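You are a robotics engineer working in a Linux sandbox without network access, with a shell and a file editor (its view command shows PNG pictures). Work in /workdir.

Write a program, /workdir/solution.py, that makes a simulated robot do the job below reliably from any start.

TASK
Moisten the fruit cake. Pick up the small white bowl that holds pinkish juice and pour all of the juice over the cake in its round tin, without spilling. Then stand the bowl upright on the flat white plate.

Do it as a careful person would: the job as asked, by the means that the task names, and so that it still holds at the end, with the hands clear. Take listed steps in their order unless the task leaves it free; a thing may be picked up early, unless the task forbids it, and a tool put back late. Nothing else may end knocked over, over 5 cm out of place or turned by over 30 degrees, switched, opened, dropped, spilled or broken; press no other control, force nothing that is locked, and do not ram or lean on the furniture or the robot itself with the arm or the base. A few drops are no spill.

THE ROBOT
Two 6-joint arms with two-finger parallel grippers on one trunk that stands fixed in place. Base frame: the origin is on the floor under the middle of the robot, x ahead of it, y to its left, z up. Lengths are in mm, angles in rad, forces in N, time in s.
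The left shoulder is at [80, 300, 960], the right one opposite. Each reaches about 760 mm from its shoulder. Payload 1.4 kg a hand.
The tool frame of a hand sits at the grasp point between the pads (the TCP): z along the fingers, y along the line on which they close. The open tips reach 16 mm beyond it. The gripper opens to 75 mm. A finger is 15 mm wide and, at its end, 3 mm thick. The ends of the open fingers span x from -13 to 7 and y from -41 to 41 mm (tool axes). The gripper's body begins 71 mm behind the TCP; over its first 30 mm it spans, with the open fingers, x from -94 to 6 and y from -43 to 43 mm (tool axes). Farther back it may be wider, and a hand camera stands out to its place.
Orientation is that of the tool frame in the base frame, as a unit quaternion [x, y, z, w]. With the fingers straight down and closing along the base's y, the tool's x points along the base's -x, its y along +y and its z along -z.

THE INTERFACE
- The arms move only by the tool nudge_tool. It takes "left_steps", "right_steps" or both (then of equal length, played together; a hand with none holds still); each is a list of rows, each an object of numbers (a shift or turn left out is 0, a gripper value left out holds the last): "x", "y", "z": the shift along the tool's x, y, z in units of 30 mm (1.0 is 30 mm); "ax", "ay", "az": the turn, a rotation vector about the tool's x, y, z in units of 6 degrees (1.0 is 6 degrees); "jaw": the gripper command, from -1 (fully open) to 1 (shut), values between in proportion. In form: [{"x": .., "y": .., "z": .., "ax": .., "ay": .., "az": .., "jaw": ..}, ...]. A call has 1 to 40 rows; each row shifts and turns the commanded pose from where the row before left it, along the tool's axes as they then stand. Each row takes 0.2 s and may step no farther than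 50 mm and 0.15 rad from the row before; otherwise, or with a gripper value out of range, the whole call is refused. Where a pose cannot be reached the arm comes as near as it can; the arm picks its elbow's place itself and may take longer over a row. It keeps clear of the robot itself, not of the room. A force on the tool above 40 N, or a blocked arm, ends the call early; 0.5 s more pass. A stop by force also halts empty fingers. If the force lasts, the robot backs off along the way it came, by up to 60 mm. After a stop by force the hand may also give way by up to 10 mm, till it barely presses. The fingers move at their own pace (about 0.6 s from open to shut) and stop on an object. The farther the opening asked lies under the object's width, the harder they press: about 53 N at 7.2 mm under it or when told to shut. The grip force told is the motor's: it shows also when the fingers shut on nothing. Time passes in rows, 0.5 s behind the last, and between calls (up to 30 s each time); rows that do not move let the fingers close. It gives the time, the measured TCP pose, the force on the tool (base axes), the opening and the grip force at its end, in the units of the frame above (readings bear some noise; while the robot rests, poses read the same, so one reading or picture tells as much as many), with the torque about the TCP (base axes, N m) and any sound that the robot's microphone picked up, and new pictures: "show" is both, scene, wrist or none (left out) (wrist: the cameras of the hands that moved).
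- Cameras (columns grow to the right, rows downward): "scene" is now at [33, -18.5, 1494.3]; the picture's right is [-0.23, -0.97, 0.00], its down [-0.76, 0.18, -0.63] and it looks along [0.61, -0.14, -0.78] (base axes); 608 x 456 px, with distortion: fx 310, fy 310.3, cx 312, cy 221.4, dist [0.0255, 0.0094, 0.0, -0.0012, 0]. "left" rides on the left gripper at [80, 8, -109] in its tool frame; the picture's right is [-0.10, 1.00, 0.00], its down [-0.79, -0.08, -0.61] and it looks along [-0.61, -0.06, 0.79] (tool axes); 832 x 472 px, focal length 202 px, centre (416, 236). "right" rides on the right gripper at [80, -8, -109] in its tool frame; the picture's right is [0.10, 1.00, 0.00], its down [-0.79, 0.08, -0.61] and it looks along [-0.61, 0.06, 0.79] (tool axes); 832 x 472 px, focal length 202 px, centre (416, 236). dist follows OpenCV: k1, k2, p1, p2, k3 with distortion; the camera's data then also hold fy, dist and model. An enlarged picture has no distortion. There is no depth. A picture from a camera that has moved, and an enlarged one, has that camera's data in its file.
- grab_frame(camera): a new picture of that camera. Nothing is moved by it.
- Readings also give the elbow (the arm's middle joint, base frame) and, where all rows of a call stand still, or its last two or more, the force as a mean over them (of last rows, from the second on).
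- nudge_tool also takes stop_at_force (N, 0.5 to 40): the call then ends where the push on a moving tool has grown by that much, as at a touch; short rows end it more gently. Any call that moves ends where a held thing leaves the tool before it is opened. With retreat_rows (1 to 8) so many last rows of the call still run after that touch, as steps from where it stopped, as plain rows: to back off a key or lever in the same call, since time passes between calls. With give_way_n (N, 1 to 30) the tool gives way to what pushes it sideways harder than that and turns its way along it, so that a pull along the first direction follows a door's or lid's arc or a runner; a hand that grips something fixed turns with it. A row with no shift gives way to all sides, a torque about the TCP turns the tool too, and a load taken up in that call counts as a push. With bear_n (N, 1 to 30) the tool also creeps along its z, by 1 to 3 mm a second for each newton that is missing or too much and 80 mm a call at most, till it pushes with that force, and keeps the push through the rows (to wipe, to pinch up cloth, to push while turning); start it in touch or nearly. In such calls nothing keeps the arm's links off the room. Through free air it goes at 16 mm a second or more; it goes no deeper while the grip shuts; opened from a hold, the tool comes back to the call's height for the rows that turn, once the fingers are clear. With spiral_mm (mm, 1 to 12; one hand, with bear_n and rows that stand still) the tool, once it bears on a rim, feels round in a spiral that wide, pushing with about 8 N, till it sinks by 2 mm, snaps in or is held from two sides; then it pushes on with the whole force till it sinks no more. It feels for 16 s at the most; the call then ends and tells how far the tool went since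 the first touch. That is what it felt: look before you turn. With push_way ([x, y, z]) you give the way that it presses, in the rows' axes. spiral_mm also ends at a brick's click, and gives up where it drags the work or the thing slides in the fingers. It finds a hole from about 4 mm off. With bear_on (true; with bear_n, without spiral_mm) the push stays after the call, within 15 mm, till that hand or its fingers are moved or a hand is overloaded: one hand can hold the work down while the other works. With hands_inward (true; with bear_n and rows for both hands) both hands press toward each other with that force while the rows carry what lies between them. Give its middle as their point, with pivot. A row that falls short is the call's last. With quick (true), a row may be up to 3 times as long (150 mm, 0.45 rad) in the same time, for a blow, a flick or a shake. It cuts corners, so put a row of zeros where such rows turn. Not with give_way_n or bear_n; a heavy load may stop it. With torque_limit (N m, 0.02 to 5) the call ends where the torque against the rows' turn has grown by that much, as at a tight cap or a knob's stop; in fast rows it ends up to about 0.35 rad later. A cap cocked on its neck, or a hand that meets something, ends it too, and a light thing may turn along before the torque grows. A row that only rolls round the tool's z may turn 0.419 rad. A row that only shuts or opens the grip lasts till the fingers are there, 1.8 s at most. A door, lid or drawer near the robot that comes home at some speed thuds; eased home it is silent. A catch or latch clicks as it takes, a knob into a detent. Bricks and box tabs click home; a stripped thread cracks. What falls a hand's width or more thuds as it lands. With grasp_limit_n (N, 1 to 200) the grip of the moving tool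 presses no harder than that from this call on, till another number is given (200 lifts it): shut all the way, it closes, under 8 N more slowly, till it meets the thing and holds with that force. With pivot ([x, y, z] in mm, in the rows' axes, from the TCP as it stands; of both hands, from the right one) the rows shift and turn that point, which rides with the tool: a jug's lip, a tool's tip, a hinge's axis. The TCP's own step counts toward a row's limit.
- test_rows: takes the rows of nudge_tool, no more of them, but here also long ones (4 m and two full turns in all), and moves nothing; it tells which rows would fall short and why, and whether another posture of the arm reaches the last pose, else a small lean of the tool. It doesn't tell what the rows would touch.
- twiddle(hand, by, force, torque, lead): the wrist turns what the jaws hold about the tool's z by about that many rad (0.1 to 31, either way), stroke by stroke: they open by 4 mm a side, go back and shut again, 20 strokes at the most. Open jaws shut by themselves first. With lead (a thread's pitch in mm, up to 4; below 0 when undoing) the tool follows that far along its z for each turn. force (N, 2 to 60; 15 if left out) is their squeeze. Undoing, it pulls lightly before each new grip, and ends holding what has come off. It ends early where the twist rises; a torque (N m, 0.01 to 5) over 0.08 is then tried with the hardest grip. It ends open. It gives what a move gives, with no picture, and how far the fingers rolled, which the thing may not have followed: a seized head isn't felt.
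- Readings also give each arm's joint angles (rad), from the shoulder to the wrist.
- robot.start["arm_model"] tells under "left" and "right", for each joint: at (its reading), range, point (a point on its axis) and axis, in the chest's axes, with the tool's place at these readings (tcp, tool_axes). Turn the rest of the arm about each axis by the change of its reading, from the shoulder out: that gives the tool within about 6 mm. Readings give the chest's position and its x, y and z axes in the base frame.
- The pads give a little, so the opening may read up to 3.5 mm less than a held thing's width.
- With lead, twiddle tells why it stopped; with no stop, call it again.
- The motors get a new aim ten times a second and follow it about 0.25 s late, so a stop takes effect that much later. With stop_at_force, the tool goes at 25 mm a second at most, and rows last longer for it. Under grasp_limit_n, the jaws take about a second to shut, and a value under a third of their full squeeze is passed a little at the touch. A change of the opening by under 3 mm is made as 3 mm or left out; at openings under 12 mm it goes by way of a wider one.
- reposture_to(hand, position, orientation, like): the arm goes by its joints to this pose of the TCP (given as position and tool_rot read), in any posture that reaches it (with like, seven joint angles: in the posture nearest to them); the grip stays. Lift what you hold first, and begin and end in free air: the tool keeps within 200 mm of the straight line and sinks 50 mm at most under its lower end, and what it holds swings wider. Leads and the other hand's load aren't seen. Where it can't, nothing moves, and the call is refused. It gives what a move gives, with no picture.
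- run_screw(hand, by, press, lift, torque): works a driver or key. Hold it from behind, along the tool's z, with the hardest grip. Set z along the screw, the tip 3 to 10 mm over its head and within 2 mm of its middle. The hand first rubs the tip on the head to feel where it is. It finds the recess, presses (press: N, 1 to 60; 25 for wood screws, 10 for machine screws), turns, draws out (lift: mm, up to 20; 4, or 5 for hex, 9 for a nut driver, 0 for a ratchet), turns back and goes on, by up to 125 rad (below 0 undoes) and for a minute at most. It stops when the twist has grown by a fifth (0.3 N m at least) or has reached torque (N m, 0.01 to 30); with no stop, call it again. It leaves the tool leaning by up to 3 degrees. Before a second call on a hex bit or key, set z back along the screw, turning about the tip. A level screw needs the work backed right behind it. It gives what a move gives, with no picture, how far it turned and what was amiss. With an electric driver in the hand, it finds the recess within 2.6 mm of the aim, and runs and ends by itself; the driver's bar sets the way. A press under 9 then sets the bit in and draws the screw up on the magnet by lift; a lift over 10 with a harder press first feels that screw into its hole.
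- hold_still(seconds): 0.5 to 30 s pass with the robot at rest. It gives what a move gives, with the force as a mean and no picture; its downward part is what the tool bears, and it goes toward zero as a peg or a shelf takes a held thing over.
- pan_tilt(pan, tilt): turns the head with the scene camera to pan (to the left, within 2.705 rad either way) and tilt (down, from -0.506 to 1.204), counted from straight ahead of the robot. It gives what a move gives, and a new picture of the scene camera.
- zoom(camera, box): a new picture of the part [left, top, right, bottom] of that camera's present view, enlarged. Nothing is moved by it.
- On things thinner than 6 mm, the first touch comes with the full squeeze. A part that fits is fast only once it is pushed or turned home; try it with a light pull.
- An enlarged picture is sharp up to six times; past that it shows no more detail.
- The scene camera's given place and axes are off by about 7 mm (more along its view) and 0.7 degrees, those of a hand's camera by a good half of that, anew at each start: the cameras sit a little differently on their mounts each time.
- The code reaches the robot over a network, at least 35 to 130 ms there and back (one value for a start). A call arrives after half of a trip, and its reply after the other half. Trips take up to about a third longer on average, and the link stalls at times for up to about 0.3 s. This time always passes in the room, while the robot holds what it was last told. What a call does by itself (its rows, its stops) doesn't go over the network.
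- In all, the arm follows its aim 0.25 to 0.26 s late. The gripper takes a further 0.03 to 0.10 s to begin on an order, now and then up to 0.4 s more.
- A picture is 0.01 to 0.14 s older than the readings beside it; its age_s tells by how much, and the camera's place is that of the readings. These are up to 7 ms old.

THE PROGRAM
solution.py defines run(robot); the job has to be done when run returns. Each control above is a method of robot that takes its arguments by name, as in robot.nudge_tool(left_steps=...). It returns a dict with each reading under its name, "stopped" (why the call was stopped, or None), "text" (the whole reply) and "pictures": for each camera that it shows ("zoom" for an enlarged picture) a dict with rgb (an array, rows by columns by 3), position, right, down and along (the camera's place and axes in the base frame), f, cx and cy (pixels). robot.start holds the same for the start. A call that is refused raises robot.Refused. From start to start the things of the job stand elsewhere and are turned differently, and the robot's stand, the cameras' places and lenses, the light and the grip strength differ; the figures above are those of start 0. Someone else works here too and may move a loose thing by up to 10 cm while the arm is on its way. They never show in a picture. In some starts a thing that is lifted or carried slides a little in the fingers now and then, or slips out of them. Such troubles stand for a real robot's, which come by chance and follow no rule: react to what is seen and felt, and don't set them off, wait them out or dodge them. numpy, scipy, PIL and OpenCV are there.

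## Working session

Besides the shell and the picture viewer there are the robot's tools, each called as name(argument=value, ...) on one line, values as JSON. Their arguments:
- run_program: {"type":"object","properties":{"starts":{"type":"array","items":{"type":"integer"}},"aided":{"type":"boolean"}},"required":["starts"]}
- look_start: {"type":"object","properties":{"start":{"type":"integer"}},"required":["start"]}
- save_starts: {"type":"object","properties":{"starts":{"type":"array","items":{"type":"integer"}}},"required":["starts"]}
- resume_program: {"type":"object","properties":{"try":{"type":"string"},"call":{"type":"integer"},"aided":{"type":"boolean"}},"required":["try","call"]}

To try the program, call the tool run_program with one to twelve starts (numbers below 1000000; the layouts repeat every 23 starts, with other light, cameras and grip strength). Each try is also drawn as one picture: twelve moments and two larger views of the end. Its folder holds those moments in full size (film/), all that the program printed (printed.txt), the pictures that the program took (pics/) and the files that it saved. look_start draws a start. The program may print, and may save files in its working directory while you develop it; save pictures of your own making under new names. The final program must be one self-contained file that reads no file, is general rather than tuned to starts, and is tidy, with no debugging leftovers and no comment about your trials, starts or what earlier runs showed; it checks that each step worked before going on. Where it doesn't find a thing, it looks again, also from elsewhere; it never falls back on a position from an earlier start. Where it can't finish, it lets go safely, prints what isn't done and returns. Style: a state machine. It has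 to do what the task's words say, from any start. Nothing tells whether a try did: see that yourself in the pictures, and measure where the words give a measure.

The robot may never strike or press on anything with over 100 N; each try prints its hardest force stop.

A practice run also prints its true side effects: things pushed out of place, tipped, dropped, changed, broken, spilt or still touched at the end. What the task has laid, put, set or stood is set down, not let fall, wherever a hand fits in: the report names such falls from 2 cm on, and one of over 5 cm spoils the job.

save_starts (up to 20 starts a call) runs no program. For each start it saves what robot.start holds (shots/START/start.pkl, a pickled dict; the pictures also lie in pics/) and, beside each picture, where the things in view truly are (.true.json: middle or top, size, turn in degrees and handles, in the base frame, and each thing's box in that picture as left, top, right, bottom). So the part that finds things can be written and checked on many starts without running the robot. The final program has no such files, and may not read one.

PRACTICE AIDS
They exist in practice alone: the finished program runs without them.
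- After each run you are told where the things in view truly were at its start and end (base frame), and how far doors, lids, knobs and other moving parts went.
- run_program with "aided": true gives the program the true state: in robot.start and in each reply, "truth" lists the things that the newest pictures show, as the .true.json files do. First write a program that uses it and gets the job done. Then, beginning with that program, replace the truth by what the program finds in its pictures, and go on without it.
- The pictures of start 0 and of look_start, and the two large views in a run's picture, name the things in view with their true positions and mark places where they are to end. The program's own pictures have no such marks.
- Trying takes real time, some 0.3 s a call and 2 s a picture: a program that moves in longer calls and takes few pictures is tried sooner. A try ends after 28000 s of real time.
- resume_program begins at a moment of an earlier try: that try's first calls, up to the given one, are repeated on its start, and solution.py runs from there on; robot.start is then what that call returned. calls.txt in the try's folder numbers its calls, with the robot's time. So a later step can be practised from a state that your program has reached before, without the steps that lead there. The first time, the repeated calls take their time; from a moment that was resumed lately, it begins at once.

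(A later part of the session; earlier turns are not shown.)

```bash
cd /workdir && sed -n 960,1366p solution.py
```

```text
def best_showing(arm, grip, bowl, layout, eye):
    """A pose near `bowl` in which the eye sees the bowl's bottom past the arm, or None."""
    options = []
    for shift, yaw in product(disc(90.0, 45.0), rad(np.arange(-75, 76, 15))):
        position = bowl[:3, 3] + shift + 12.0 * UP
        sight = unit(eye - position)
        tipped = turn(unit(np.cross(UP, sight)), max(tilt_of(sight) - rad(30), 0.0))
        options.append((pose(position, tipped @ turn(UP, yaw) @ bowl[:3, :3]),
                        (shift @ shift) / 150.0**2 + 0.2 * yaw**2))
    bowls, costs = (np.array(column) for column in zip(*options))
    bottom = np.r_[circle(30.0, 8) - 35.0 * UP, circle(BOWL_RADIUS, 8)]
    costs = (costs + hand_cost(arm, bowls @ grip, layout, least=20.0)
             + 6 * hidden_share(arm, bowls @ grip, eye, carried(bowls, bottom)))
    for k in np.argsort(costs)[:10]:
        way = sweep(arm, bowl, bowls[k]) @ grip
        if costs[k] < 5.0 and hand_cost(arm, way, layout, least=15.0).max() < BARRED:
            return bowls[k]
    return None


# ---------------------------------------------------------------- the job

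HEAD_POSES = ((0.0, 0.85), (0.35, 0.8), (-0.35, 0.8), (0.0, 1.05))
STEPS_BACK = ((0.0, 70.0), (50.0, 110.0), (100.0, 150.0))
LEAST_WIDTH, BEAD_WIDTH, MOST_WIDTH = 1.5, 2.0, 16.0
SOME_JUICE = 0.04
MOST_SLIDE, MOST_GRIPS = 0.3, 5
MOST_VISITS, MOST_TROUBLES = 14, 3


class Job:
    """The state machine. A state is a method that gives the next state, or None at the end."""

    def __init__(self, robot):
        self.robot = robot
        self.arms = [Arm(robot, "left", 1.0), Arm(robot, "right", -1.0)]
        self.layout = self.plan = self.pouring = self.rest = None
        self.held = None  # the tool in the bowl's frame, while the bowl is in the hand
        self.first_width = None  # the opening of the fresh grip
        self.left_at = None  # where the bowl is to be looked for, once it has left the hand
        self.poured = self.placed = self.spilt = self.stood_still = self.quitting = False
        self.visits, self.troubles = Counter(), Counter()

    def run(self):
        state = self.survey
        while state:
            self.visits[state] += 1
            if self.visits[state] > MOST_VISITS or self.troubles[state] >= MOST_TROUBLES:
                state = self.give_up
            try:
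                state = state()
            except (Trouble, self.robot.Refused) as trouble:
                print(f"Trouble in {state.__name__}: {trouble}")
                self.troubles[state] += 1
                state = self.recover
        self.report()

    def report(self):
        if self.spilt:
            print("Not done as asked: the bowl was found empty before the pour.")
        if not self.poured:
            print("Not done: the juice has not been poured over the cake.")
        if not self.placed:
            print("Not done: the bowl does not stand upright on the plate.")
        if self.poured and self.placed and not self.spilt:
            print("Done: the juice is on the cake and the bowl stands on the plate.")

    # ---- states

    def survey(self):
        """Park the arms, find the things and see what is left to do."""
        for arm in self.arms:
            arm.take_posture(PARKED)
            arm.gauge_camera()
        if self.quitting:
            return None
        former = self.layout
        self.layout, juice = self.find_things()
        self.stood_still = former is not None and apart(former.bowl, self.layout.bowl) < 10.0
        self.spilt = not juice and (self.spilt or not self.visits[self.pour])
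        self.poured = self.poured and not juice
        self.placed = (tilt_of(self.layout.axis) < rad(8)
                       and apart(self.layout.bowl, self.layout.plate) < WELL_RADIUS - 22.0)
        return None if self.poured and self.placed else self.approach

    def approach(self):
        """Choose hand and grip, and find the bowl from above with that hand's camera."""
        self.plan = self.choose_plan(None, 40.0)
        height = 105.0 + 30.0 * self.troubles[self.approach]
        self.arm.follow(self.plan.overlook(self.layout, height), BRISK, GRIP_OPENING)
        self.sight_bowl(70.0, 48.0, 0.1)
        return self.aim if self.keeps_hand() else self.approach

    def aim(self):
        """Hover over the bowl's wall, turned to take it, and find the bowl once more."""
        former = self.plan
        self.arm.go(former.tool(self.layout, [100.0, 80.0]), CAREFUL, 7.0, GRIP_OPENING)
        self.sight_bowl(24.0, 18.0, 0.05)
        if not self.keeps_hand():
            return self.approach
        change = inv(former.tool(self.layout)) @ self.plan.tool(self.layout)
        return self.take if norm(rotation_vector(change)) < rad(12) else self.aim

    def take(self):
        """Come down over the bowl's wall and pinch it: softly, so that nothing slops, then hard."""
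        arm, plan = self.arm, self.plan
        way = plan.tool(self.layout, np.linspace(70.0, 0.0, 8))
        if arm.go(way, GENTLE, 2.0 + 6.0 * plan.tip, GRIP_OPENING) > 14.0:
            raise Trouble("the hand did not get to the bowl's wall")
        for squeeze in (5.0, 60.0):
            arm.set_jaws(0.0, grasp_limit_n=squeeze)
        self.placed, self.held, self.first_width = False, plan.grip, arm.opening
        self.check_hold()
        return self.lift

    def lift(self):
        """Raise the bowl to where it passes over everything."""
        bowls = climb(self.arm, self.held, self.bowl, self.layout)
        self.arm.bias[1:4] = -LIFTING_LAG
        self.arm.go(bowls[:4] @ self.held, CREEP, 12.0)
        self.check_hold()
        self.arm.go(bowls[min(4, len(bowls) - 1):] @ self.held, CAREFUL, 6.0)
        self.check_hold()
        if self.bowl[2, 3] < CARRY_HEIGHT - 25.0:
            raise Trouble("the bowl did not come up")
        if self.quitting or self.slipping or not (self.poured or self.plan.pours):
            return self.carry_to_counter
        return self.carry_to_plate if self.poured else self.carry_to_cake

    def carry_to_cake(self):
        """Bring the bowl over the cake, and make sure that the tin is still under it."""
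        cost, self.pouring = best_pour(self.arm, self.held, self.layout)
        if cost >= BARRED:
            return self.carry_to_counter
        self.carry(pour_bowls(*self.pouring, 0.0))
        if self.slipping:
            return self.carry_to_counter
        if still_there(self.look_past_bowl(), self.layout.tin, UP, TIN_RIM, 0.45):
            return self.pour
        return self.seek_tin

    def seek_tin(self):
        """Take the bowl out of the way and find the tin anew."""
        former = self.layout.tin
        for up, back in STEPS_BACK[1:]:
            self.step_back(self.bowl, up, back)
            for view in (self.scene(*HEAD_POSES[0]), self.look_past_bowl()):
                ring = find_tin(view, former + disc(130.0, 13.0), 0.0, 0.03)
                if ring:
                    self.layout.tin = view.at_height(ring.middle, TIN_TOP)
                    moved = apart(self.layout.tin, former) > 15.0
                    return self.carry_to_cake if moved else self.pour
        raise Trouble("the tin could not be found")

    def pour(self):
        """Tip the bowl slowly past the vertical, let it drain and right it."""
        bowls = pour_bowls(*self.pouring, np.linspace(0.0, POUR_TILT, 21))
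        self.carry(bowls[0])
        self.arm.follow(bowls @ self.held, GENTLE)
        self.robot.hold_still(seconds=2.5)
        self.check_hold()
        self.poured = tilt_of(self.bowl[:3, 2]) > rad(80)
        self.arm.go(bowls[::-1] @ self.held, 1.5 * CAREFUL, 8.0)
        self.check_hold()
        if self.slipping:
            return self.carry_to_counter
        return self.inspect if self.poured else self.carry_to_cake

    def inspect(self):
        """Show the bowl to the head's camera, and pour again if juice is left."""
        scene = self.scene(*HEAD_POSES[0])
        showing = best_showing(self.arm, self.held, self.bowl, self.layout, scene.position)
        if showing is None or self.visits[self.inspect] > 2:
            return self.carry_to_plate
        self.carry(showing)
        middle, axes = self.bowl[:3, 3], turn(disc(rad(12), rad(12)), 1.0) @ self.bowl[:3, 2]
        close = self.zoom(scene, middle, 100.0)
        ring = best_ring(seek_ring(close, middle, BOWL_RIM, 36.0, 0.0, 0.08, axis) for axis in axes)
        self.poured = ring.support < 0.5 or juice_share(close, ring) < SOME_JUICE
        return self.carry_to_plate if self.poured else self.carry_to_cake

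    def carry_to_plate(self):
        """Bring the bowl over the plate, and find the plate with the hand's camera."""
        cost, self.rest = best_on_plate(self.arm, self.held, self.layout)
        if cost >= BARRED or self.slipping:
            return self.carry_to_counter
        above = climb(self.arm, self.held, self.rest, self.layout)[-1]
        for up, back in STEPS_BACK:
            self.step_back(above, up, back)
            ring = seek_ring(self.look_past_bowl(), self.layout.plate, PLATE_RIM, 120.0, 6.0, 0.03)
            middle = self.arm.learn_from(ring, PLATE_TOP) if ring.support > 0.8 else None
            if middle is not None:
                self.layout.plate = middle
                cost, self.rest = best_on_plate(self.arm, self.held, self.layout)
                return self.set_down if cost < BARRED else self.carry_to_counter
        raise Trouble("the plate could not be found")

    def carry_to_counter(self):
        """Choose a bare spot of the counter to stand the bowl on."""
        spot = relay_spot(self.layout)
        cost, self.rest = best_standing(self.arm, self.held, spot, self.layout)
        if cost >= BARRED and self.layout.bowl_on_counter:
            self.rest = self.layout.bowls(self.plan.yaw)
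        return self.set_down

    def set_down(self):
        """Lower the bowl until it is felt to stand."""
        arm, layout = self.arm, self.layout
        way = climb(arm, self.held, self.rest, layout)[::-1]
        self.carry(way[0])
        arm.go(way[:-5] @ self.held, CAREFUL, 4.0)
        if (apart(self.rest[:3, 3], layout.plate) < WELL_RADIUS and not self.troubles[self.set_down]
                and not still_there(self.look_past_bowl(), layout.plate, UP, PLATE_RIM, 0.5)):
            raise Trouble("the plate is not under the bowl")
        self.check_hold()
        arm.go(way[-5:-2] @ self.held, GENTLE, 3.0)
        self.check_hold()
        heights = []
        for above in np.arange(12.0, -50.0, -4.0):
            arm.follow(shifted(self.rest, above * UP) @ self.held, CREEP)
            heights.append(self.bowl[2, 3] - self.rest[2, 3])
            steps = 3 if heights[-1] < 7.0 else 8
            if len(heights) > steps and heights[-1 - steps] - heights[-1] < 1.1 * steps:
                return self.let_go
        raise Trouble("the bowl met nothing to stand on")

    def let_go(self):
        """Open the hand and draw it up, clear of the bowl's wall."""
        if self.held is not None:
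            self.left_at, self.held = np.r_[self.bowl[:2, 3], WELL_TOP + BOWL_HEIGHT], None
        self.arm.set_jaws(max(self.arm.opening, GRIP_OPENING))
        if self.arm.opening < GRIP_OPENING - 10.0:
            raise Trouble("the hand did not open")
        heights = np.linspace(10.0, 70.0, 7)
        self.arm.follow(drawn_back(self.arm.tool, heights, 0.3 * heights), GENTLE)
        return self.survey

    def recover(self):
        """Go on from a safe state after a step has failed."""
        if self.held is not None:
            return self.lift if self.holds_wall else self.let_go
        near_bowl = self.plan and norm(self.arm.tool[:3, 3] - self.layout.bowl) < 90.0
        return self.let_go if near_bowl else self.survey

    def give_up(self):
        """Stand the bowl down, let go and park; where even that fails, stop."""
        if self.quitting:
            return None
        self.quitting = True
        self.visits.clear()
        self.troubles.clear()
        return self.recover

    # ---- holding and carrying

    @property
    def arm(self):
        return self.plan.arm

    @property
    def bowl(self):
        return self.arm.tool @ inv(self.held)

    def choose_plan(self, former, doubt):
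        """The best plan; if need be, for a bowl that stands up to `doubt` nearer than it seems."""
        for nearer in np.linspace(0.0, doubt, 3):
            bowl = self.layout.bowl - nearer * unit(self.layout.bowl * LEVEL)
            plan = best_plan(self.arms, replace(self.layout, bowl=bowl), self.poured, former)
            if plan:
                return plan
        raise Trouble("the bowl is out of reach")

    def keeps_hand(self):
        """Plan anew with what the hand has seen. If the other hand now serves better, park."""
        arm = self.arm
        self.plan = self.choose_plan(self.plan, 12.0)
        if self.arm is not arm:
            arm.take_posture(PARKED)
        return self.arm is arm

    @property
    def holds_wall(self):
        return LEAST_WIDTH < self.arm.opening < MOST_WIDTH

    @property
    def slide(self):
        """How far the bowl has slid out, from 0 to 1: the grip narrows toward the rim."""
        share = (self.first_width - self.arm.opening) / max(self.first_width - BEAD_WIDTH, 1.0)
        return np.clip(share, 0.0, 1.0)

    @property
    def slipping(self):
        """Whether the bowl had better be stood down and taken anew."""
        return self.slide > MOST_SLIDE and self.visits[self.take] < MOST_GRIPS

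    def check_hold(self):
        """Make sure that the bowl is in the hand, and allow for its slide."""
        if not self.holds_wall:
            raise Trouble("the bowl's wall is not between the fingers")
        self.held = self.plan.slid(self.slide)

    def carry(self, bowl):
        """Take the bowl to this pose, and make up for a slide on the way."""
        self.arm.follow(sweep(self.arm, self.bowl, bowl)[1:] @ self.held,
                        1.5 * CAREFUL if self.poured else CAREFUL)
        self.check_hold()
        self.arm.settle(bowl @ self.held, 7.0)

    def step_back(self, bowl, up, back):
        tool = drawn_back(bowl @ self.held, up, back)
        self.carry(reachable_near(self.arm, tool, self.layout, BOWL_WALL) @ inv(self.held))

    # ---- looking

    def scene(self, pan, tilt):
        picture = self.robot.pan_tilt(pan=pan, tilt=tilt)["pictures"]["scene"]
        return View(picture, "scene", np.eye(4))

    def zoom(self, view, point, radius):
        """An enlarged view round a point, made to show rims."""
        reply = self.robot.zoom(camera=view.camera, box=view.box(point, radius))
        return View(reply["pictures"]["zoom"], view.camera, view.correction).ridges(point)

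    def look_past_bowl(self):
        view = self.arm.look()
        view.ignore(carried(self.bowl, BOWL_POINTS))
        return view

    def overviews(self):
        """Views of the counter: with the head turned several ways, then from each hand."""
        for pan, tilt in HEAD_POSES:
            yield self.scene(pan, tilt)
        for arm in self.arms:
            arm.take_posture(OVERLOOKING)
            try:
                yield arm.look()
            finally:
                arm.take_posture(PARKED)

    def find_things(self):
        """The layout, and whether the bowl holds juice."""
        tin = plate = bowl = None
        with closing(self.overviews()) as views:
            for view in views:
                ring = find_tin(view, work_area(TIN_TOP, 12.0), 0.0, 0.02) if tin is None else None
                tin = view.at_height(ring.middle, TIN_TOP) if ring else tin
                plate = find_plate(view) if plate is None else plate
                bowl = bowl or self.find_bowl(view, tin, plate)
                if bowl and tin is not None and plate is not None:
                    ring, juice = bowl
                    clutter = find_clutter(view, ring.middle, tin, plate)
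                    return Layout(ring.middle, ring.normal, tin, plate, clutter), juice
        found = {"bowl": bowl, "tin": tin, "plate": plate}
        raise Trouble("not found: " + ", ".join(name for name in found if found[name] is None))

    def find_bowl(self, view, tin, plate):
        """The bowl's rim and whether it holds juice, or None."""
        handled = self.left_at is not None
        for guess in [self.left_at] * handled + bowl_guesses(view, 3):
            close = self.zoom(view, guess, 100.0)
            ring = seek_ring(close, guess, BOWL_RIM, 36.0, 0.0, 0.03)
            juice = juice_share(close, ring) > SOME_JUICE
            middle = standing_rim(close, ring, tin, plate)
            if (ring.support > 0.7 and white_wall(close, ring) > 0.6 and (juice or handled)
                    and abs(ring.middle[2] - middle[2]) < 30.0 and middle[0] < FARTHEST):
                if tilt_of(ring.normal) < rad(5):
                    return Ring(middle, UP, ring.support), juice
                if handled:
                    return ring, juice
        return self.find_fallen_bowl(view) if handled and view.camera == "scene" else None

    def find_fallen_bowl(self, view):
        """As find_bowl, at any tilt. Two tilts look alike in one view, so the hand's decides."""
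        place = np.r_[self.left_at[:2], TIN_TOP]
        close = self.zoom(view, place, 180.0)
        rings = seek_tilted_rings(close, place, BOWL_RIM, 130.0, TIN_TOP + np.array([-24, 4, 32]))
        rings = [ring for ring in rings if white_wall(close, ring) > 0.5]
        if not rings:
            return None
        self.arm.take_posture(OVERLOOKING, rings[0].middle)
        near = self.arm.look()
        self.arm.take_posture(PARKED)

        def agreement(ring):
            seen = seek_ring(near, ring.middle, BOWL_RIM, 30.0, 18.0, 0.08, ring.normal)
            return (seen.support - norm(seen.normal - ring.normal)
                    - norm(seen.middle - ring.middle) / 150.0)

        ring = max(rings, key=agreement)
        return ring, juice_share(close, ring) > SOME_JUICE

    def sight_bowl(self, search, rise, tilt):
        """Find the bowl with the hand's camera, and correct the arm's readings by it."""
        arm, layout = self.arm, self.layout
        ring = seek_ring(arm.look(), layout.bowl, BOWL_RIM, search, rise, tilt, layout.axis)
        middle = ring.middle if ring.support > (0.8 if layout.bowl_on_counter else 0.7) else None
        if middle is not None and layout.bowl_on_counter:
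            middle = arm.learn_from(ring, layout.bowl[2])
        if (middle is None or abs(middle[2] - layout.bowl[2]) > rise + 10.0
                or apart(middle, layout.bowl) > (search if self.stood_still else 0.0) + 33.0):
            raise Trouble("the bowl is not where it was seen")
        arm.offset += layout.bowl - middle
        layout.axis = UP if layout.bowl_on_counter else ring.normal


def run(robot):
    Job(robot).run()
```

run_program(starts=[1000,1001,1002,1003,1004,1005,1006,1007,1008,1009,1010,1011])

```text
start 1000: the program ran to its end; ended at 128 s after 54 calls; force stops 0; side effects: none; picture: runs/028_start1000/film.png
truly, at the start (base frame, mm): small bowl middle [458.0, 10.0, 925.0], turned 88.0 degrees; cake tin middle [399.0, -272.0, 937.0], turned 173.0 degrees; plate top [413.0, 212.0, 906.0], turned -11.0 degrees; side plate middle [413.0, 212.0, 910.0], turned -11.0 degrees; teaspoon middle [430.0, 449.0, 906.0], turned -90.0 degrees; fruit cake middle [398.0, -273.0, 930.0]; top drawer middle [532.0, 450.0, 779.0], slid to 0.0 (shut 0.0, open 475.0); pastry brush middle [662.0, 155.0, 906.0], turned 4.0 degrees
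truly, at the end (base frame, mm): small bowl middle [413.0, 213.0, 931.0], turned 106.0 degrees; cake tin middle [399.0, -272.0, 937.0], turned 173.0 degrees; plate top [413.0, 212.0, 906.0], turned -11.0 degrees; teaspoon middle [430.0, 449.0, 906.0], turned -90.0 degrees; fruit cake middle [398.0, -273.0, 930.0]; side plate middle [413.0, 212.0, 910.0], turned -11.0 degrees
truly, parts that move: top drawer slides from 0 (shut) to 475 (open) mm: 0 at the start, 0 to 0 on the way, 0 at the end; left middle cupboard door turns from 0 (shut) to 108 (open) degrees: 0 at the start, 0 to 0 on the way, 0 at the end; second drawer slides from 0 (shut) to 475 (open) mm: 0 at the start, 0 to 0 on the way, 0 at the end
Done: the juice is on the cake and the bowl stands on the plate.

start 1001: the program ran to its end; ended at 129 s after 51 calls; force stops 0; side effects: none; picture: runs/028_start1001/film.png
truly, at the start (base frame, mm): small bowl middle [662.0, 62.0, 925.0], turned -159.0 degrees; cake tin middle [598.0, -187.0, 937.0], turned -21.0 degrees; plate top [440.0, 134.0, 906.0], turned -8.0 degrees; side plate middle [440.0, 134.0, 910.0], turned -8.0 degrees; teaspoon middle [480.0, 499.0, 906.0], turned -90.0 degrees; fruit cake middle [598.0, -186.0, 930.0]; top drawer middle [582.0, 500.0, 779.0], slid to 0.0 (shut 0.0, open 475.0); right middle cupboard door middle [384.0, -249.0, 511.0], turned to 0.0 degrees (shut 0.0, open 108.0); second drawer middle [582.0, 500.0, 635.0], slid to 0.0 (shut 0.0, open 475.0); pastry brush middle [712.0, 205.0, 906.0], turned 4.0 degrees
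truly, at the end (base frame, mm): small bowl middle [437.0, 139.0, 931.0], turned -143.0 degrees; cake tin middle [598.0, -187.0, 937.0], turned -21.0 degrees; plate top [440.0, 134.0, 906.0], turned -8.0 degrees; teaspoon middle [480.0, 499.0, 906.0], turned -90.0 degrees
truly, parts that move: top drawer slides from 0 (shut) to 475 (open) mm: 0 at the start, 0 to 0 on the way, 0 at the end; right middle cupboard door turns from 0 (shut) to 108 (open) degrees: 0 at the start, 0 to 0 on the way, 0 at the end; second drawer slides from 0 (shut) to 475 (open) mm: 0 at the start, 0 to 0 on the way, 0 at the end; left middle cupboard door turns from 0 (shut) to 108 (open) degrees: 0 at the start, 0 to 0 on the way, 0 at the end
Done: the juice is on the cake and the bowl stands on the plate.

start 1002: the program ran to its end; ended at 141 s after 57 calls; force stops 0; side effects: none; picture: runs/028_start1002/film.png
truly, at the start (base frame, mm): small bowl middle [514.0, -5.0, 925.0], turned 172.0 degrees; cake tin middle [660.0, -225.0, 937.0], turned -84.0 degrees; plate top [454.0, 185.0, 906.0], turned 90.0 degrees; side plate middle [454.0, 185.0, 910.0], turned 90.0 degrees; teaspoon middle [480.0, 449.0, 906.0], turned -90.0 degrees; top drawer middle [582.0, 450.0, 779.0], slid to 0.0 (shut 0.0, open 475.0); fruit cake middle [661.0, -225.0, 930.0]; right middle cupboard door middle [384.0, -299.0, 511.0], turned to 0.0 degrees (shut 0.0, open 108.0); second drawer middle [582.0, 450.0, 635.0], slid to 0.0 (shut 0.0, open 475.0); pastry brush middle [712.0, 155.0, 906.0], turned 4.0 degrees
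truly, at the end (base frame, mm): small bowl middle [456.0, 186.0, 931.0], turned -173.0 degrees; cake tin middle [660.0, -225.0, 937.0], turned -84.0 degrees; plate top [454.0, 185.0, 906.0], turned 90.0 degrees; teaspoon middle [480.0, 449.0, 906.0], turned -90.0 degrees
truly, parts that move: top drawer slides from 0 (shut) to 475 (open) mm: 0 at the start, 0 to 0 on the way, 0 at the end; right middle cupboard door turns from 0 (shut) to 108 (open) degrees: 0 at the start, 0 to 0 on the way, 0 at the end; second drawer slides from 0 (shut) to 475 (open) mm: 0 at the start, 0 to 0 on the way, 0 at the end; left middle cupboard door turns from 0 (shut) to 108 (open) degrees: 0 at the start, 0 to 0 on the way, 0 at the end
Done: the juice is on the cake and the bowl stands on the plate.

start 1003: the program ran to its end; ended at 197 s after 84 calls; force stops 0; side effects: none; picture: runs/028_start1003/film.png
truly, at the start (base frame, mm): small bowl middle [747.0, 37.0, 925.0], turned -21.0 degrees; cake tin middle [587.0, -247.0, 937.0], turned -102.0 degrees; plate top [508.0, 228.0, 906.0], turned -176.0 degrees; side plate middle [508.0, 228.0, 910.0], turned -176.0 degrees; teaspoon middle [530.0, 449.0, 906.0], turned -90.0 degrees; fruit cake middle [588.0, -247.0, 930.0]; top drawer middle [632.0, 450.0, 779.0], slid to 0.0 (shut 0.0, open 475.0); right middle cupboard door middle [434.0, -299.0, 511.0], turned to 0.0 degrees (shut 0.0, open 108.0); second drawer middle [632.0, 450.0, 635.0], slid to 0.0 (shut 0.0, open 475.0)
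truly, at the end (base frame, mm): small bowl middle [506.0, 230.0, 931.0], turned 0.0 degrees; cake tin middle [587.0, -247.0, 937.0], turned -102.0 degrees; plate top [508.0, 228.0, 906.0], turned -176.0 degrees; teaspoon middle [530.0, 449.0, 906.0], turned -90.0 degrees
truly, parts that move: top drawer slides from 0 (shut) to 475 (open) mm: 0 at the start, 0 to 0 on the way, 0 at the end; right middle cupboard door turns from 0 (shut) to 108 (open) degrees: 0 at the start, 0 to 0 on the way, 0 at the end; second drawer slides from 0 (shut) to 475 (open) mm: 0 at the start, 0 to 0 on the way, 0 at the end; left middle cupboard door turns from 0 (shut) to 108 (open) degrees: 0 at the start, 0 to 0 on the way, 0 at the end
Done: the juice is on the cake and the bowl stands on the plate.

start 1004: the program ran to its end; ended at 329 s after 148 calls; force stops 0; side effects: none; picture: runs/028_start1004/film.png
truly, at the start (base frame, mm): small bowl middle [682.0, 58.0, 925.0], turned 28.0 degrees; cake tin middle [629.0, -195.0, 937.0], turned 180.0 degrees; plate top [530.0, 282.0, 906.0], turned -3.0 degrees; side plate middle [530.0, 282.0, 910.0], turned -3.0 degrees; fruit cake middle [629.0, -196.0, 930.0]; teaspoon middle [580.0, 499.0, 906.0], turned -90.0 degrees; right middle cupboard door middle [484.0, -249.0, 511.0], turned to 0.0 degrees (shut 0.0, open 108.0); top drawer middle [682.0, 500.0, 779.0], slid to 0.0 (shut 0.0, open 475.0)
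truly, at the end (base frame, mm): small bowl middle [532.0, 287.0, 931.0], turned 68.0 degrees; cake tin middle [629.0, -195.0, 937.0], turned 180.0 degrees; plate top [530.0, 282.0, 906.0], turned -3.0 degrees; teaspoon middle [580.0, 499.0, 906.0], turned -90.0 degrees; side plate middle [530.0, 282.0, 910.0], turned -3.0 degrees
truly, parts that move: right middle cupboard door turns from 0 (shut) to 108 (open) degrees: 0 at the start, 0 to 0 on the way, 0 at the end; top drawer slides from 0 (shut) to 475 (open) mm: 0 at the start, 0 to 0 on the way, 0 at the end; left middle cupboard door turns from 0 (shut) to 108 (open) degrees: 0 at the start, 0 to 0 on the way, 0 at the end; second drawer slides from 0 (shut) to 475 (open) mm: 0 at the start, 0 to 0 on the way, 0 at the end
Done: the juice is on the cake and the bowl stands on the plate.

start 1005: the program ran to its end; ended at 127 s after 56 calls; force stops 0; side effects: none; picture: runs/028_start1005/film.png
truly, at the start (base frame, mm): small bowl middle [492.0, -52.0, 925.0], turned -175.0 degrees; cake tin middle [480.0, -285.0, 937.0], turned -13.0 degrees; plate top [432.0, 178.0, 906.0], turned -177.0 degrees; teaspoon middle [430.0, 399.0, 906.0], turned -90.0 degrees; side plate middle [432.0, 178.0, 910.0], turned -177.0 degrees; fruit cake middle [480.0, -284.0, 930.0]; top drawer middle [532.0, 400.0, 779.0], slid to 0.0 (shut 0.0, open 475.0); pastry brush middle [662.0, 105.0, 906.0], turned 4.0 degrees
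truly, at the end (base frame, mm): small bowl middle [427.0, 181.0, 931.0], turned -144.0 degrees; cake tin middle [480.0, -285.0, 937.0], turned -13.0 degrees; plate top [432.0, 178.0, 906.0], turned -177.0 degrees; teaspoon middle [430.0, 399.0, 906.0], turned -90.0 degrees; fruit cake middle [480.0, -284.0, 930.0]
truly, parts that move: top drawer slides from 0 (shut) to 475 (open) mm: 0 at the start, 0 to 0 on the way, 0 at the end; left middle cupboard door turns from 0 (shut) to 108 (open) degrees: 0 at the start, 0 to 0 on the way, 0 at the end; second drawer slides from 0 (shut) to 475 (open) mm: 0 at the start, 0 to 0 on the way, 0 at the end
Done: the juice is on the cake and the bowl stands on the plate.

start 1006: the program ran to its end; ended at 124 s after 51 calls; force stops 0; side effects: none; picture: runs/028_start1006/film.png
truly, at the start (base frame, mm): small bowl middle [491.0, -1.0, 925.0], turned 3.0 degrees; cake tin middle [491.0, -262.0, 937.0], turned 12.0 degrees; plate top [405.0, 198.0, 906.0], turned 166.0 degrees; side plate middle [405.0, 198.0, 910.0], turned 166.0 degrees; teaspoon middle [430.0, 449.0, 906.0], turned -90.0 degrees; fruit cake middle [491.0, -261.0, 930.0]; top drawer middle [532.0, 450.0, 779.0], slid to 0.0 (shut 0.0, open 475.0); pastry brush middle [662.0, 155.0, 906.0], turned 4.0 degrees
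truly, at the end (base frame, mm): small bowl middle [398.0, 202.0, 931.0], turned 28.0 degrees; cake tin middle [491.0, -262.0, 937.0], turned 12.0 degrees; plate top [405.0, 198.0, 906.0], turned 166.0 degrees; teaspoon middle [430.0, 449.0, 906.0], turned -90.0 degrees
truly, parts that move: top drawer slides from 0 (shut) to 475 (open) mm: 0 at the start, 0 to 0 on the way, 0 at the end; left middle cupboard door turns from 0 (shut) to 108 (open) degrees: 0 at the start, 0 to 0 on the way, 0 at the end; second drawer slides from 0 (shut) to 475 (open) mm: 0 at the start, 0 to 0 on the way, 0 at the end
Done: the juice is on the cake and the bowl stands on the plate.

start 1007: the program ran to its end; ended at 185 s after 78 calls; force stops 0; side effects: none; picture: runs/028_start1007/film.png
truly, at the start (base frame, mm): small bowl middle [493.0, 9.0, 925.0], turned -95.0 degrees; cake tin middle [396.0, -273.0, 937.0], turned 87.0 degrees; plate top [396.0, 228.0, 906.0], turned 98.0 degrees; side plate middle [396.0, 228.0, 910.0], turned 98.0 degrees; teaspoon middle [430.0, 450.0, 906.0], turned -90.0 degrees; fruit cake middle [393.0, -274.0, 930.0]; top drawer middle [532.0, 450.0, 779.0], slid to 0.0 (shut 0.0, open 475.0); pastry brush middle [662.0, 155.0, 906.0], turned 4.0 degrees
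truly, at the end (base frame, mm): small bowl middle [396.0, 213.0, 931.0], turned -85.0 degrees; cake tin middle [396.0, -273.0, 937.0], turned 87.0 degrees; plate top [396.0, 228.0, 906.0], turned 98.0 degrees; teaspoon middle [430.0, 450.0, 906.0], turned -90.0 degrees; fruit cake middle [393.0, -274.0, 930.0]; side plate middle [396.0, 228.0, 910.0], turned 98.0 degrees; top drawer middle [532.0, 450.0, 779.0], slid to 0.0 (shut 0.0, open 475.0)
truly, parts that move: top drawer slides from 0 (shut) to 475 (open) mm: 0 at the start, 0 to 0 on the way, 0 at the end; left middle cupboard door turns from 0 (shut) to 108 (open) degrees: 0 at the start, 0 to 0 on the way, 0 at the end
Done: the juice is on the cake and the bowl stands on the plate.

start 1008: the program ran to its end; ended at 215 s after 101 calls; force stops 0; side effects: none; picture: runs/028_start1008/film.png
truly, at the start (base frame, mm): small bowl middle [637.0, 58.0, 925.0], turned 6.0 degrees; cake tin middle [594.0, -201.0, 937.0], turned -118.0 degrees; plate top [398.0, 183.0, 906.0], turned 152.0 degrees; side plate middle [398.0, 183.0, 910.0], turned 152.0 degrees; teaspoon middle [430.0, 449.0, 906.0], turned -90.0 degrees; top drawer middle [532.0, 450.0, 779.0], slid to 0.0 (shut 0.0, open 475.0); pastry brush middle [662.0, 155.0, 906.0], turned 4.0 degrees; fruit cake middle [595.0, -201.0, 930.0]
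truly, at the end (base frame, mm): small bowl middle [405.0, 194.0, 931.0], turned 43.0 degrees; cake tin middle [594.0, -201.0, 937.0], turned -118.0 degrees; plate top [398.0, 183.0, 906.0], turned 152.0 degrees; teaspoon middle [430.0, 449.0, 906.0], turned -90.0 degrees
truly, parts that move: top drawer slides from 0 (shut) to 475 (open) mm: 0 at the start, 0 to 0 on the way, 0 at the end; second drawer slides from 0 (shut) to 475 (open) mm: 0 at the start, 0 to 0 on the way, 0 at the end
Trouble in carry_to_plate: the plate could not be found
Done: the juice is on the cake and the bowl stands on the plate.

start 1009: the program ran to its end; ended at 133 s after 53 calls; force stops 0; side effects: none; picture: runs/028_start1009/film.png
truly, at the start (base frame, mm): small bowl middle [725.0, 22.0, 925.0], turned 85.0 degrees; cake tin middle [504.0, -197.0, 937.0], turned 84.0 degrees; plate top [486.0, 210.0, 906.0], turned -98.0 degrees; side plate middle [486.0, 210.0, 910.0], turned -98.0 degrees; teaspoon middle [530.0, 449.0, 906.0], turned -90.0 degrees; fruit cake middle [503.0, -197.0, 930.0]; top drawer middle [632.0, 450.0, 779.0], slid to 0.0 (shut 0.0, open 475.0); right middle cupboard door middle [434.0, -299.0, 511.0], turned to 0.0 degrees (shut 0.0, open 108.0); second drawer middle [632.0, 450.0, 635.0], slid to 0.0 (shut 0.0, open 475.0)
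truly, at the end (base frame, mm): small bowl middle [487.0, 211.0, 931.0], turned 124.0 degrees; cake tin middle [504.0, -197.0, 937.0], turned 84.0 degrees; plate top [486.0, 210.0, 906.0], turned -98.0 degrees; teaspoon middle [530.0, 449.0, 906.0], turned -90.0 degrees
truly, parts that move: top drawer slides from 0 (shut) to 475 (open) mm: 0 at the start, 0 to 0 on the way, 0 at the end; right middle cupboard door turns from 0 (shut) to 108 (open) degrees: 0 at the start, 0 to 0 on the way, 0 at the end; second drawer slides from 0 (shut) to 475 (open) mm: 0 at the start, 0 to 0 on the way, 0 at the end
Done: the juice is on the cake and the bowl stands on the plate.

start 1010: the program ran to its end; ended at 194 s after 85 calls; force stops 0; side effects: none; picture: runs/028_start1010/film.png
truly, at the start (base frame, mm): small bowl middle [530.0, 20.0, 925.0], turned -90.0 degrees; cake tin middle [497.0, -186.0, 937.0], turned -82.0 degrees; plate top [450.0, 200.0, 906.0], turned -90.0 degrees; side plate middle [450.0, 200.0, 910.0], turned -90.0 degrees; teaspoon middle [430.0, 449.0, 906.0], turned -90.0 degrees; top drawer middle [532.0, 450.0, 779.0], slid to 0.0 (shut 0.0, open 475.0); fruit cake middle [498.0, -186.0, 930.0]; pastry brush middle [662.0, 155.0, 906.0], turned 4.0 degrees
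truly, at the end (base frame, mm): small bowl middle [459.0, 190.0, 931.0], turned -52.0 degrees; cake tin middle [497.0, -186.0, 937.0], turned -82.0 degrees; plate top [450.0, 200.0, 906.0], turned -90.0 degrees; teaspoon middle [430.0, 449.0, 906.0], turned -90.0 degrees
truly, parts that move: top drawer slides from 0 (shut) to 475 (open) mm: 0 at the start, 0 to 0 on the way, 0 at the end; second drawer slides from 0 (shut) to 475 (open) mm: 0 at the start, 0 to 0 on the way, 0 at the end
Done: the juice is on the cake and the bowl stands on the plate.

start 1011: the program ran to its end; ended at 189 s after 83 calls; force stops 0; side effects: none; picture: runs/028_start1011/film.png
truly, at the start (base frame, mm): small bowl middle [645.0, 17.0, 925.0], turned 43.0 degrees; cake tin middle [497.0, -258.0, 937.0], turned 86.0 degrees; plate top [427.0, 242.0, 906.0], turned -175.0 degrees; side plate middle [427.0, 242.0, 910.0], turned -175.0 degrees; teaspoon middle [430.0, 449.0, 906.0], turned -90.0 degrees; fruit cake middle [496.0, -258.0, 930.0]; top drawer middle [532.0, 450.0, 779.0], slid to 0.0 (shut 0.0, open 475.0); pastry brush middle [662.0, 155.0, 906.0], turned 4.0 degrees
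truly, at the end (base frame, mm): small bowl middle [429.0, 238.0, 931.0], turned 87.0 degrees; cake tin middle [497.0, -258.0, 937.0], turned 86.0 degrees; plate top [427.0, 242.0, 906.0], turned -175.0 degrees; teaspoon middle [430.0, 449.0, 906.0], turned -90.0 degrees; fruit cake middle [496.0, -258.0, 930.0]
truly, parts that move: top drawer slides from 0 (shut) to 475 (open) mm: 0 at the start, 0 to 0 on the way, 0 at the end; left middle cupboard door turns from 0 (shut) to 108 (open) degrees: 0 at the start, 0 to 0 on the way, 0 at the end; second drawer slides from 0 (shut) to 475 (open) mm: 0 at the start, 0 to 0 on the way, 0 at the end
Done: the juice is on the cake and the bowl stands on the plate.
```

View /workdir/runs/028_start1004/film.png

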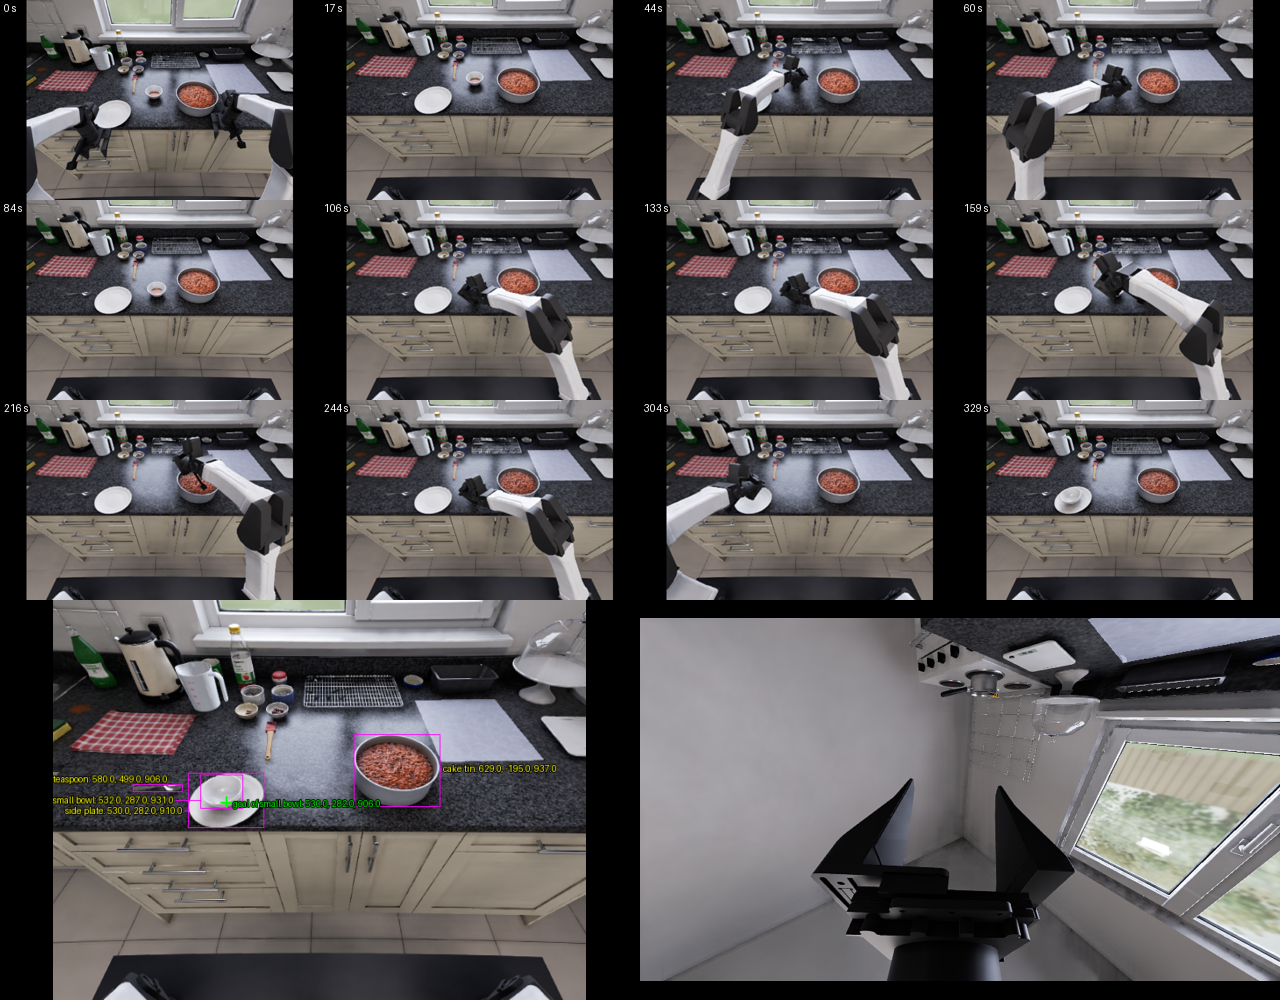

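View /workdir/runs/028_start1008/film.png

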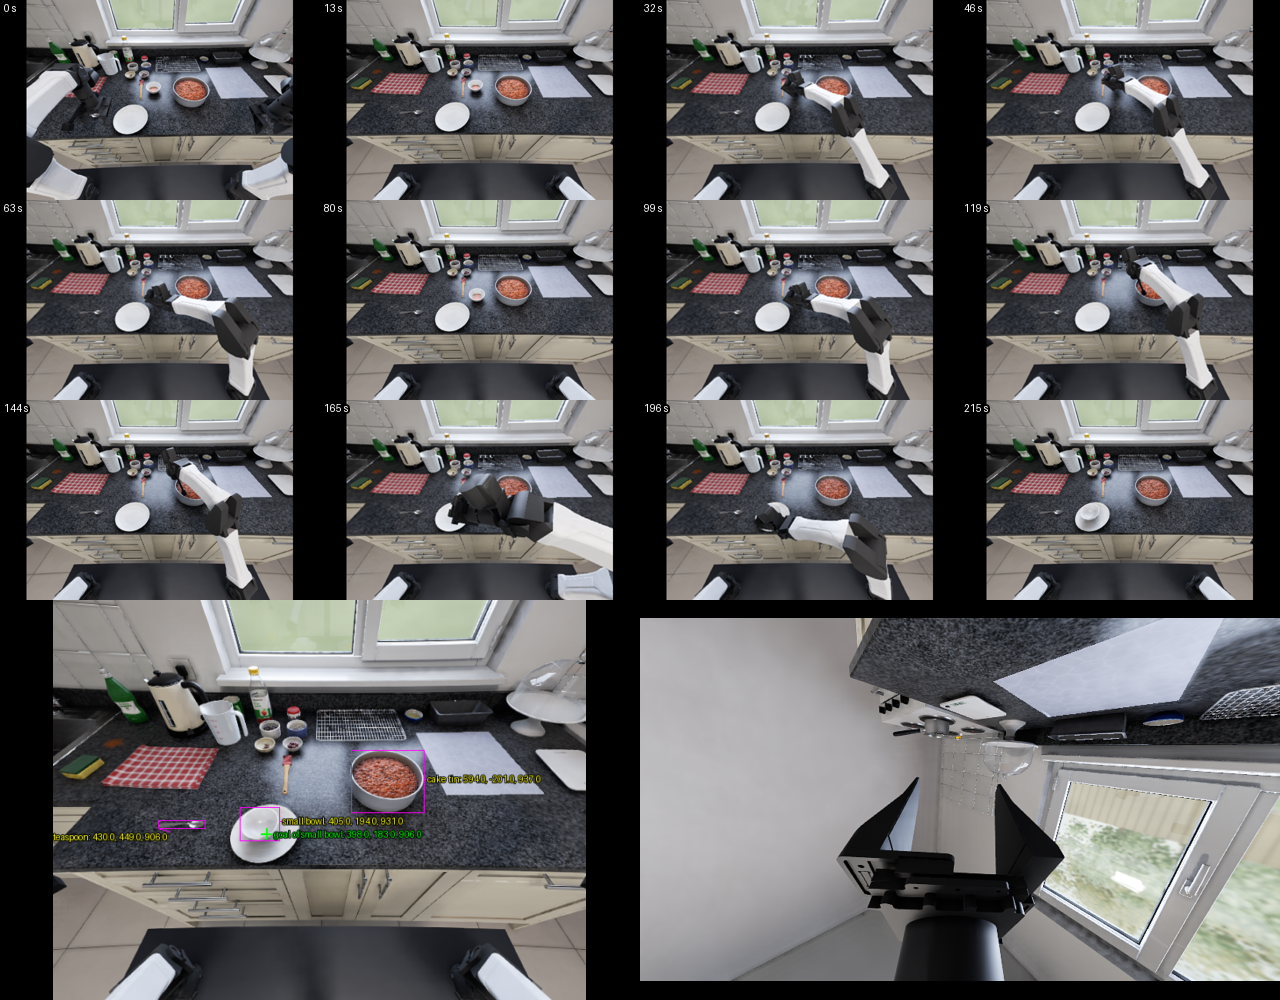

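```bash
cd /workdir && ls runs/028_start1004 runs/028_start1004/pics | head -80; head -30 runs/028_start1004/calls.txt | cut -c1-260
```

```text
runs/028_start1004:
calls.txt
film
film.png
pics
printed.txt
solution.py

runs/028_start1004/pics:
000_left.json
000_left.png
000_right.json
000_right.png
000_scene.json
000_scene.png
004_left.json
004_left.png
008_right.json
008_right.png
009_scene.json
009_scene.png
010_zoom.json
010_zoom.png
013_left.json
013_left.png
017_left.json
017_left.png
051_scene.json
051_scene.png
052_zoom.json
052_zoom.png
055_right.json
055_right.png
059_right.json
059_right.png
091_scene.json
091_scene.png
092_zoom.json
092_zoom.png
095_right.json
095_right.png
098_right.json
098_right.png
110_right.json
110_right.png
119_scene.json
119_scene.png
121_zoom.json
121_zoom.png
139_scene.json
139_scene.png
140_zoom.json
140_zoom.png
142_left.json
142_left.png
145_left.json
145_left.png
157_left.json
157_left.png
159_left.json
159_left.png
164_left.json
164_left.png
178_scene.json
178_scene.png
179_zoom.json
179_zoom.png
1 3.8 s nudge_tool
2 7.2 s nudge_tool
3 8.0 s nudge_tool
4 11.8 s nudge_tool
5 15.2 s nudge_tool
6 16.0 s nudge_tool
7 17.2 s pan_tilt
8 19.1 s zoom
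9 25.3 s nudge_tool
10 26.1 s nudge_tool
11 30.6 s nudge_tool
12 32.0 s nudge_tool
13 32.8 s nudge_tool
14 37.6 s nudge_tool
15 38.6 s nudge_tool
16 39.6 s nudge_tool
17 43.8 s nudge_tool
18 45.6 s nudge_tool
19 49.6 s nudge_tool
20 52.0 s nudge_tool
21 54.8 s nudge_tool
22 57.0 s nudge_tool
23 58.4 s nudge_tool
24 60.4 s nudge_tool
25 61.8 s nudge_tool
26 63.2 s nudge_tool
27 64.6 s nudge_tool
28 65.6 s nudge_tool
29 66.5 s nudge_tool
30 67.5 s nudge_tool
```

```bash
cd /workdir && cat > tmp/ends.py <<'E'
import sys,glob,cv2,numpy as np
tiles=[]
for d in sorted(glob.glob(f'runs/{sys.argv[1]}_start*')):
    z=sorted(glob.glob(d+'/pics/*_zoom.png'))
    a=cv2.resize(cv2.imread(z[0]),(200,150)); b=cv2.resize(cv2.imread(z[-1]),(200,150))
    t=np.hstack([a,b]); cv2.putText(t,d.split('start')[1],(4,16),0,0.55,(0,255,255),2); tiles.append(t)
while len(tiles)%3: tiles.append(np.zeros_like(tiles[0]))
cv2.imwrite('tmp/ends.png',np.vstack([np.hstack(tiles[i:i+3]) for i in range(0,len(tiles),3)]))
E
python3 tmp/ends.py 028; ls runs/028_start1008/pics | grep png | tr '\n' ' '
```

```text
000_left.png 000_right.png 000_scene.png 004_left.png 008_right.png 009_scene.png 010_zoom.png 013_right.png 017_right.png 052_scene.png 053_zoom.png 056_right.png 060_right.png 073_right.png 082_scene.png 084_zoom.png 088_right.png 090_right.png 092_right.png 099_right.png 103_right.png 105_right.png 111_right.png 126_scene.png 127_zoom.png 
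```

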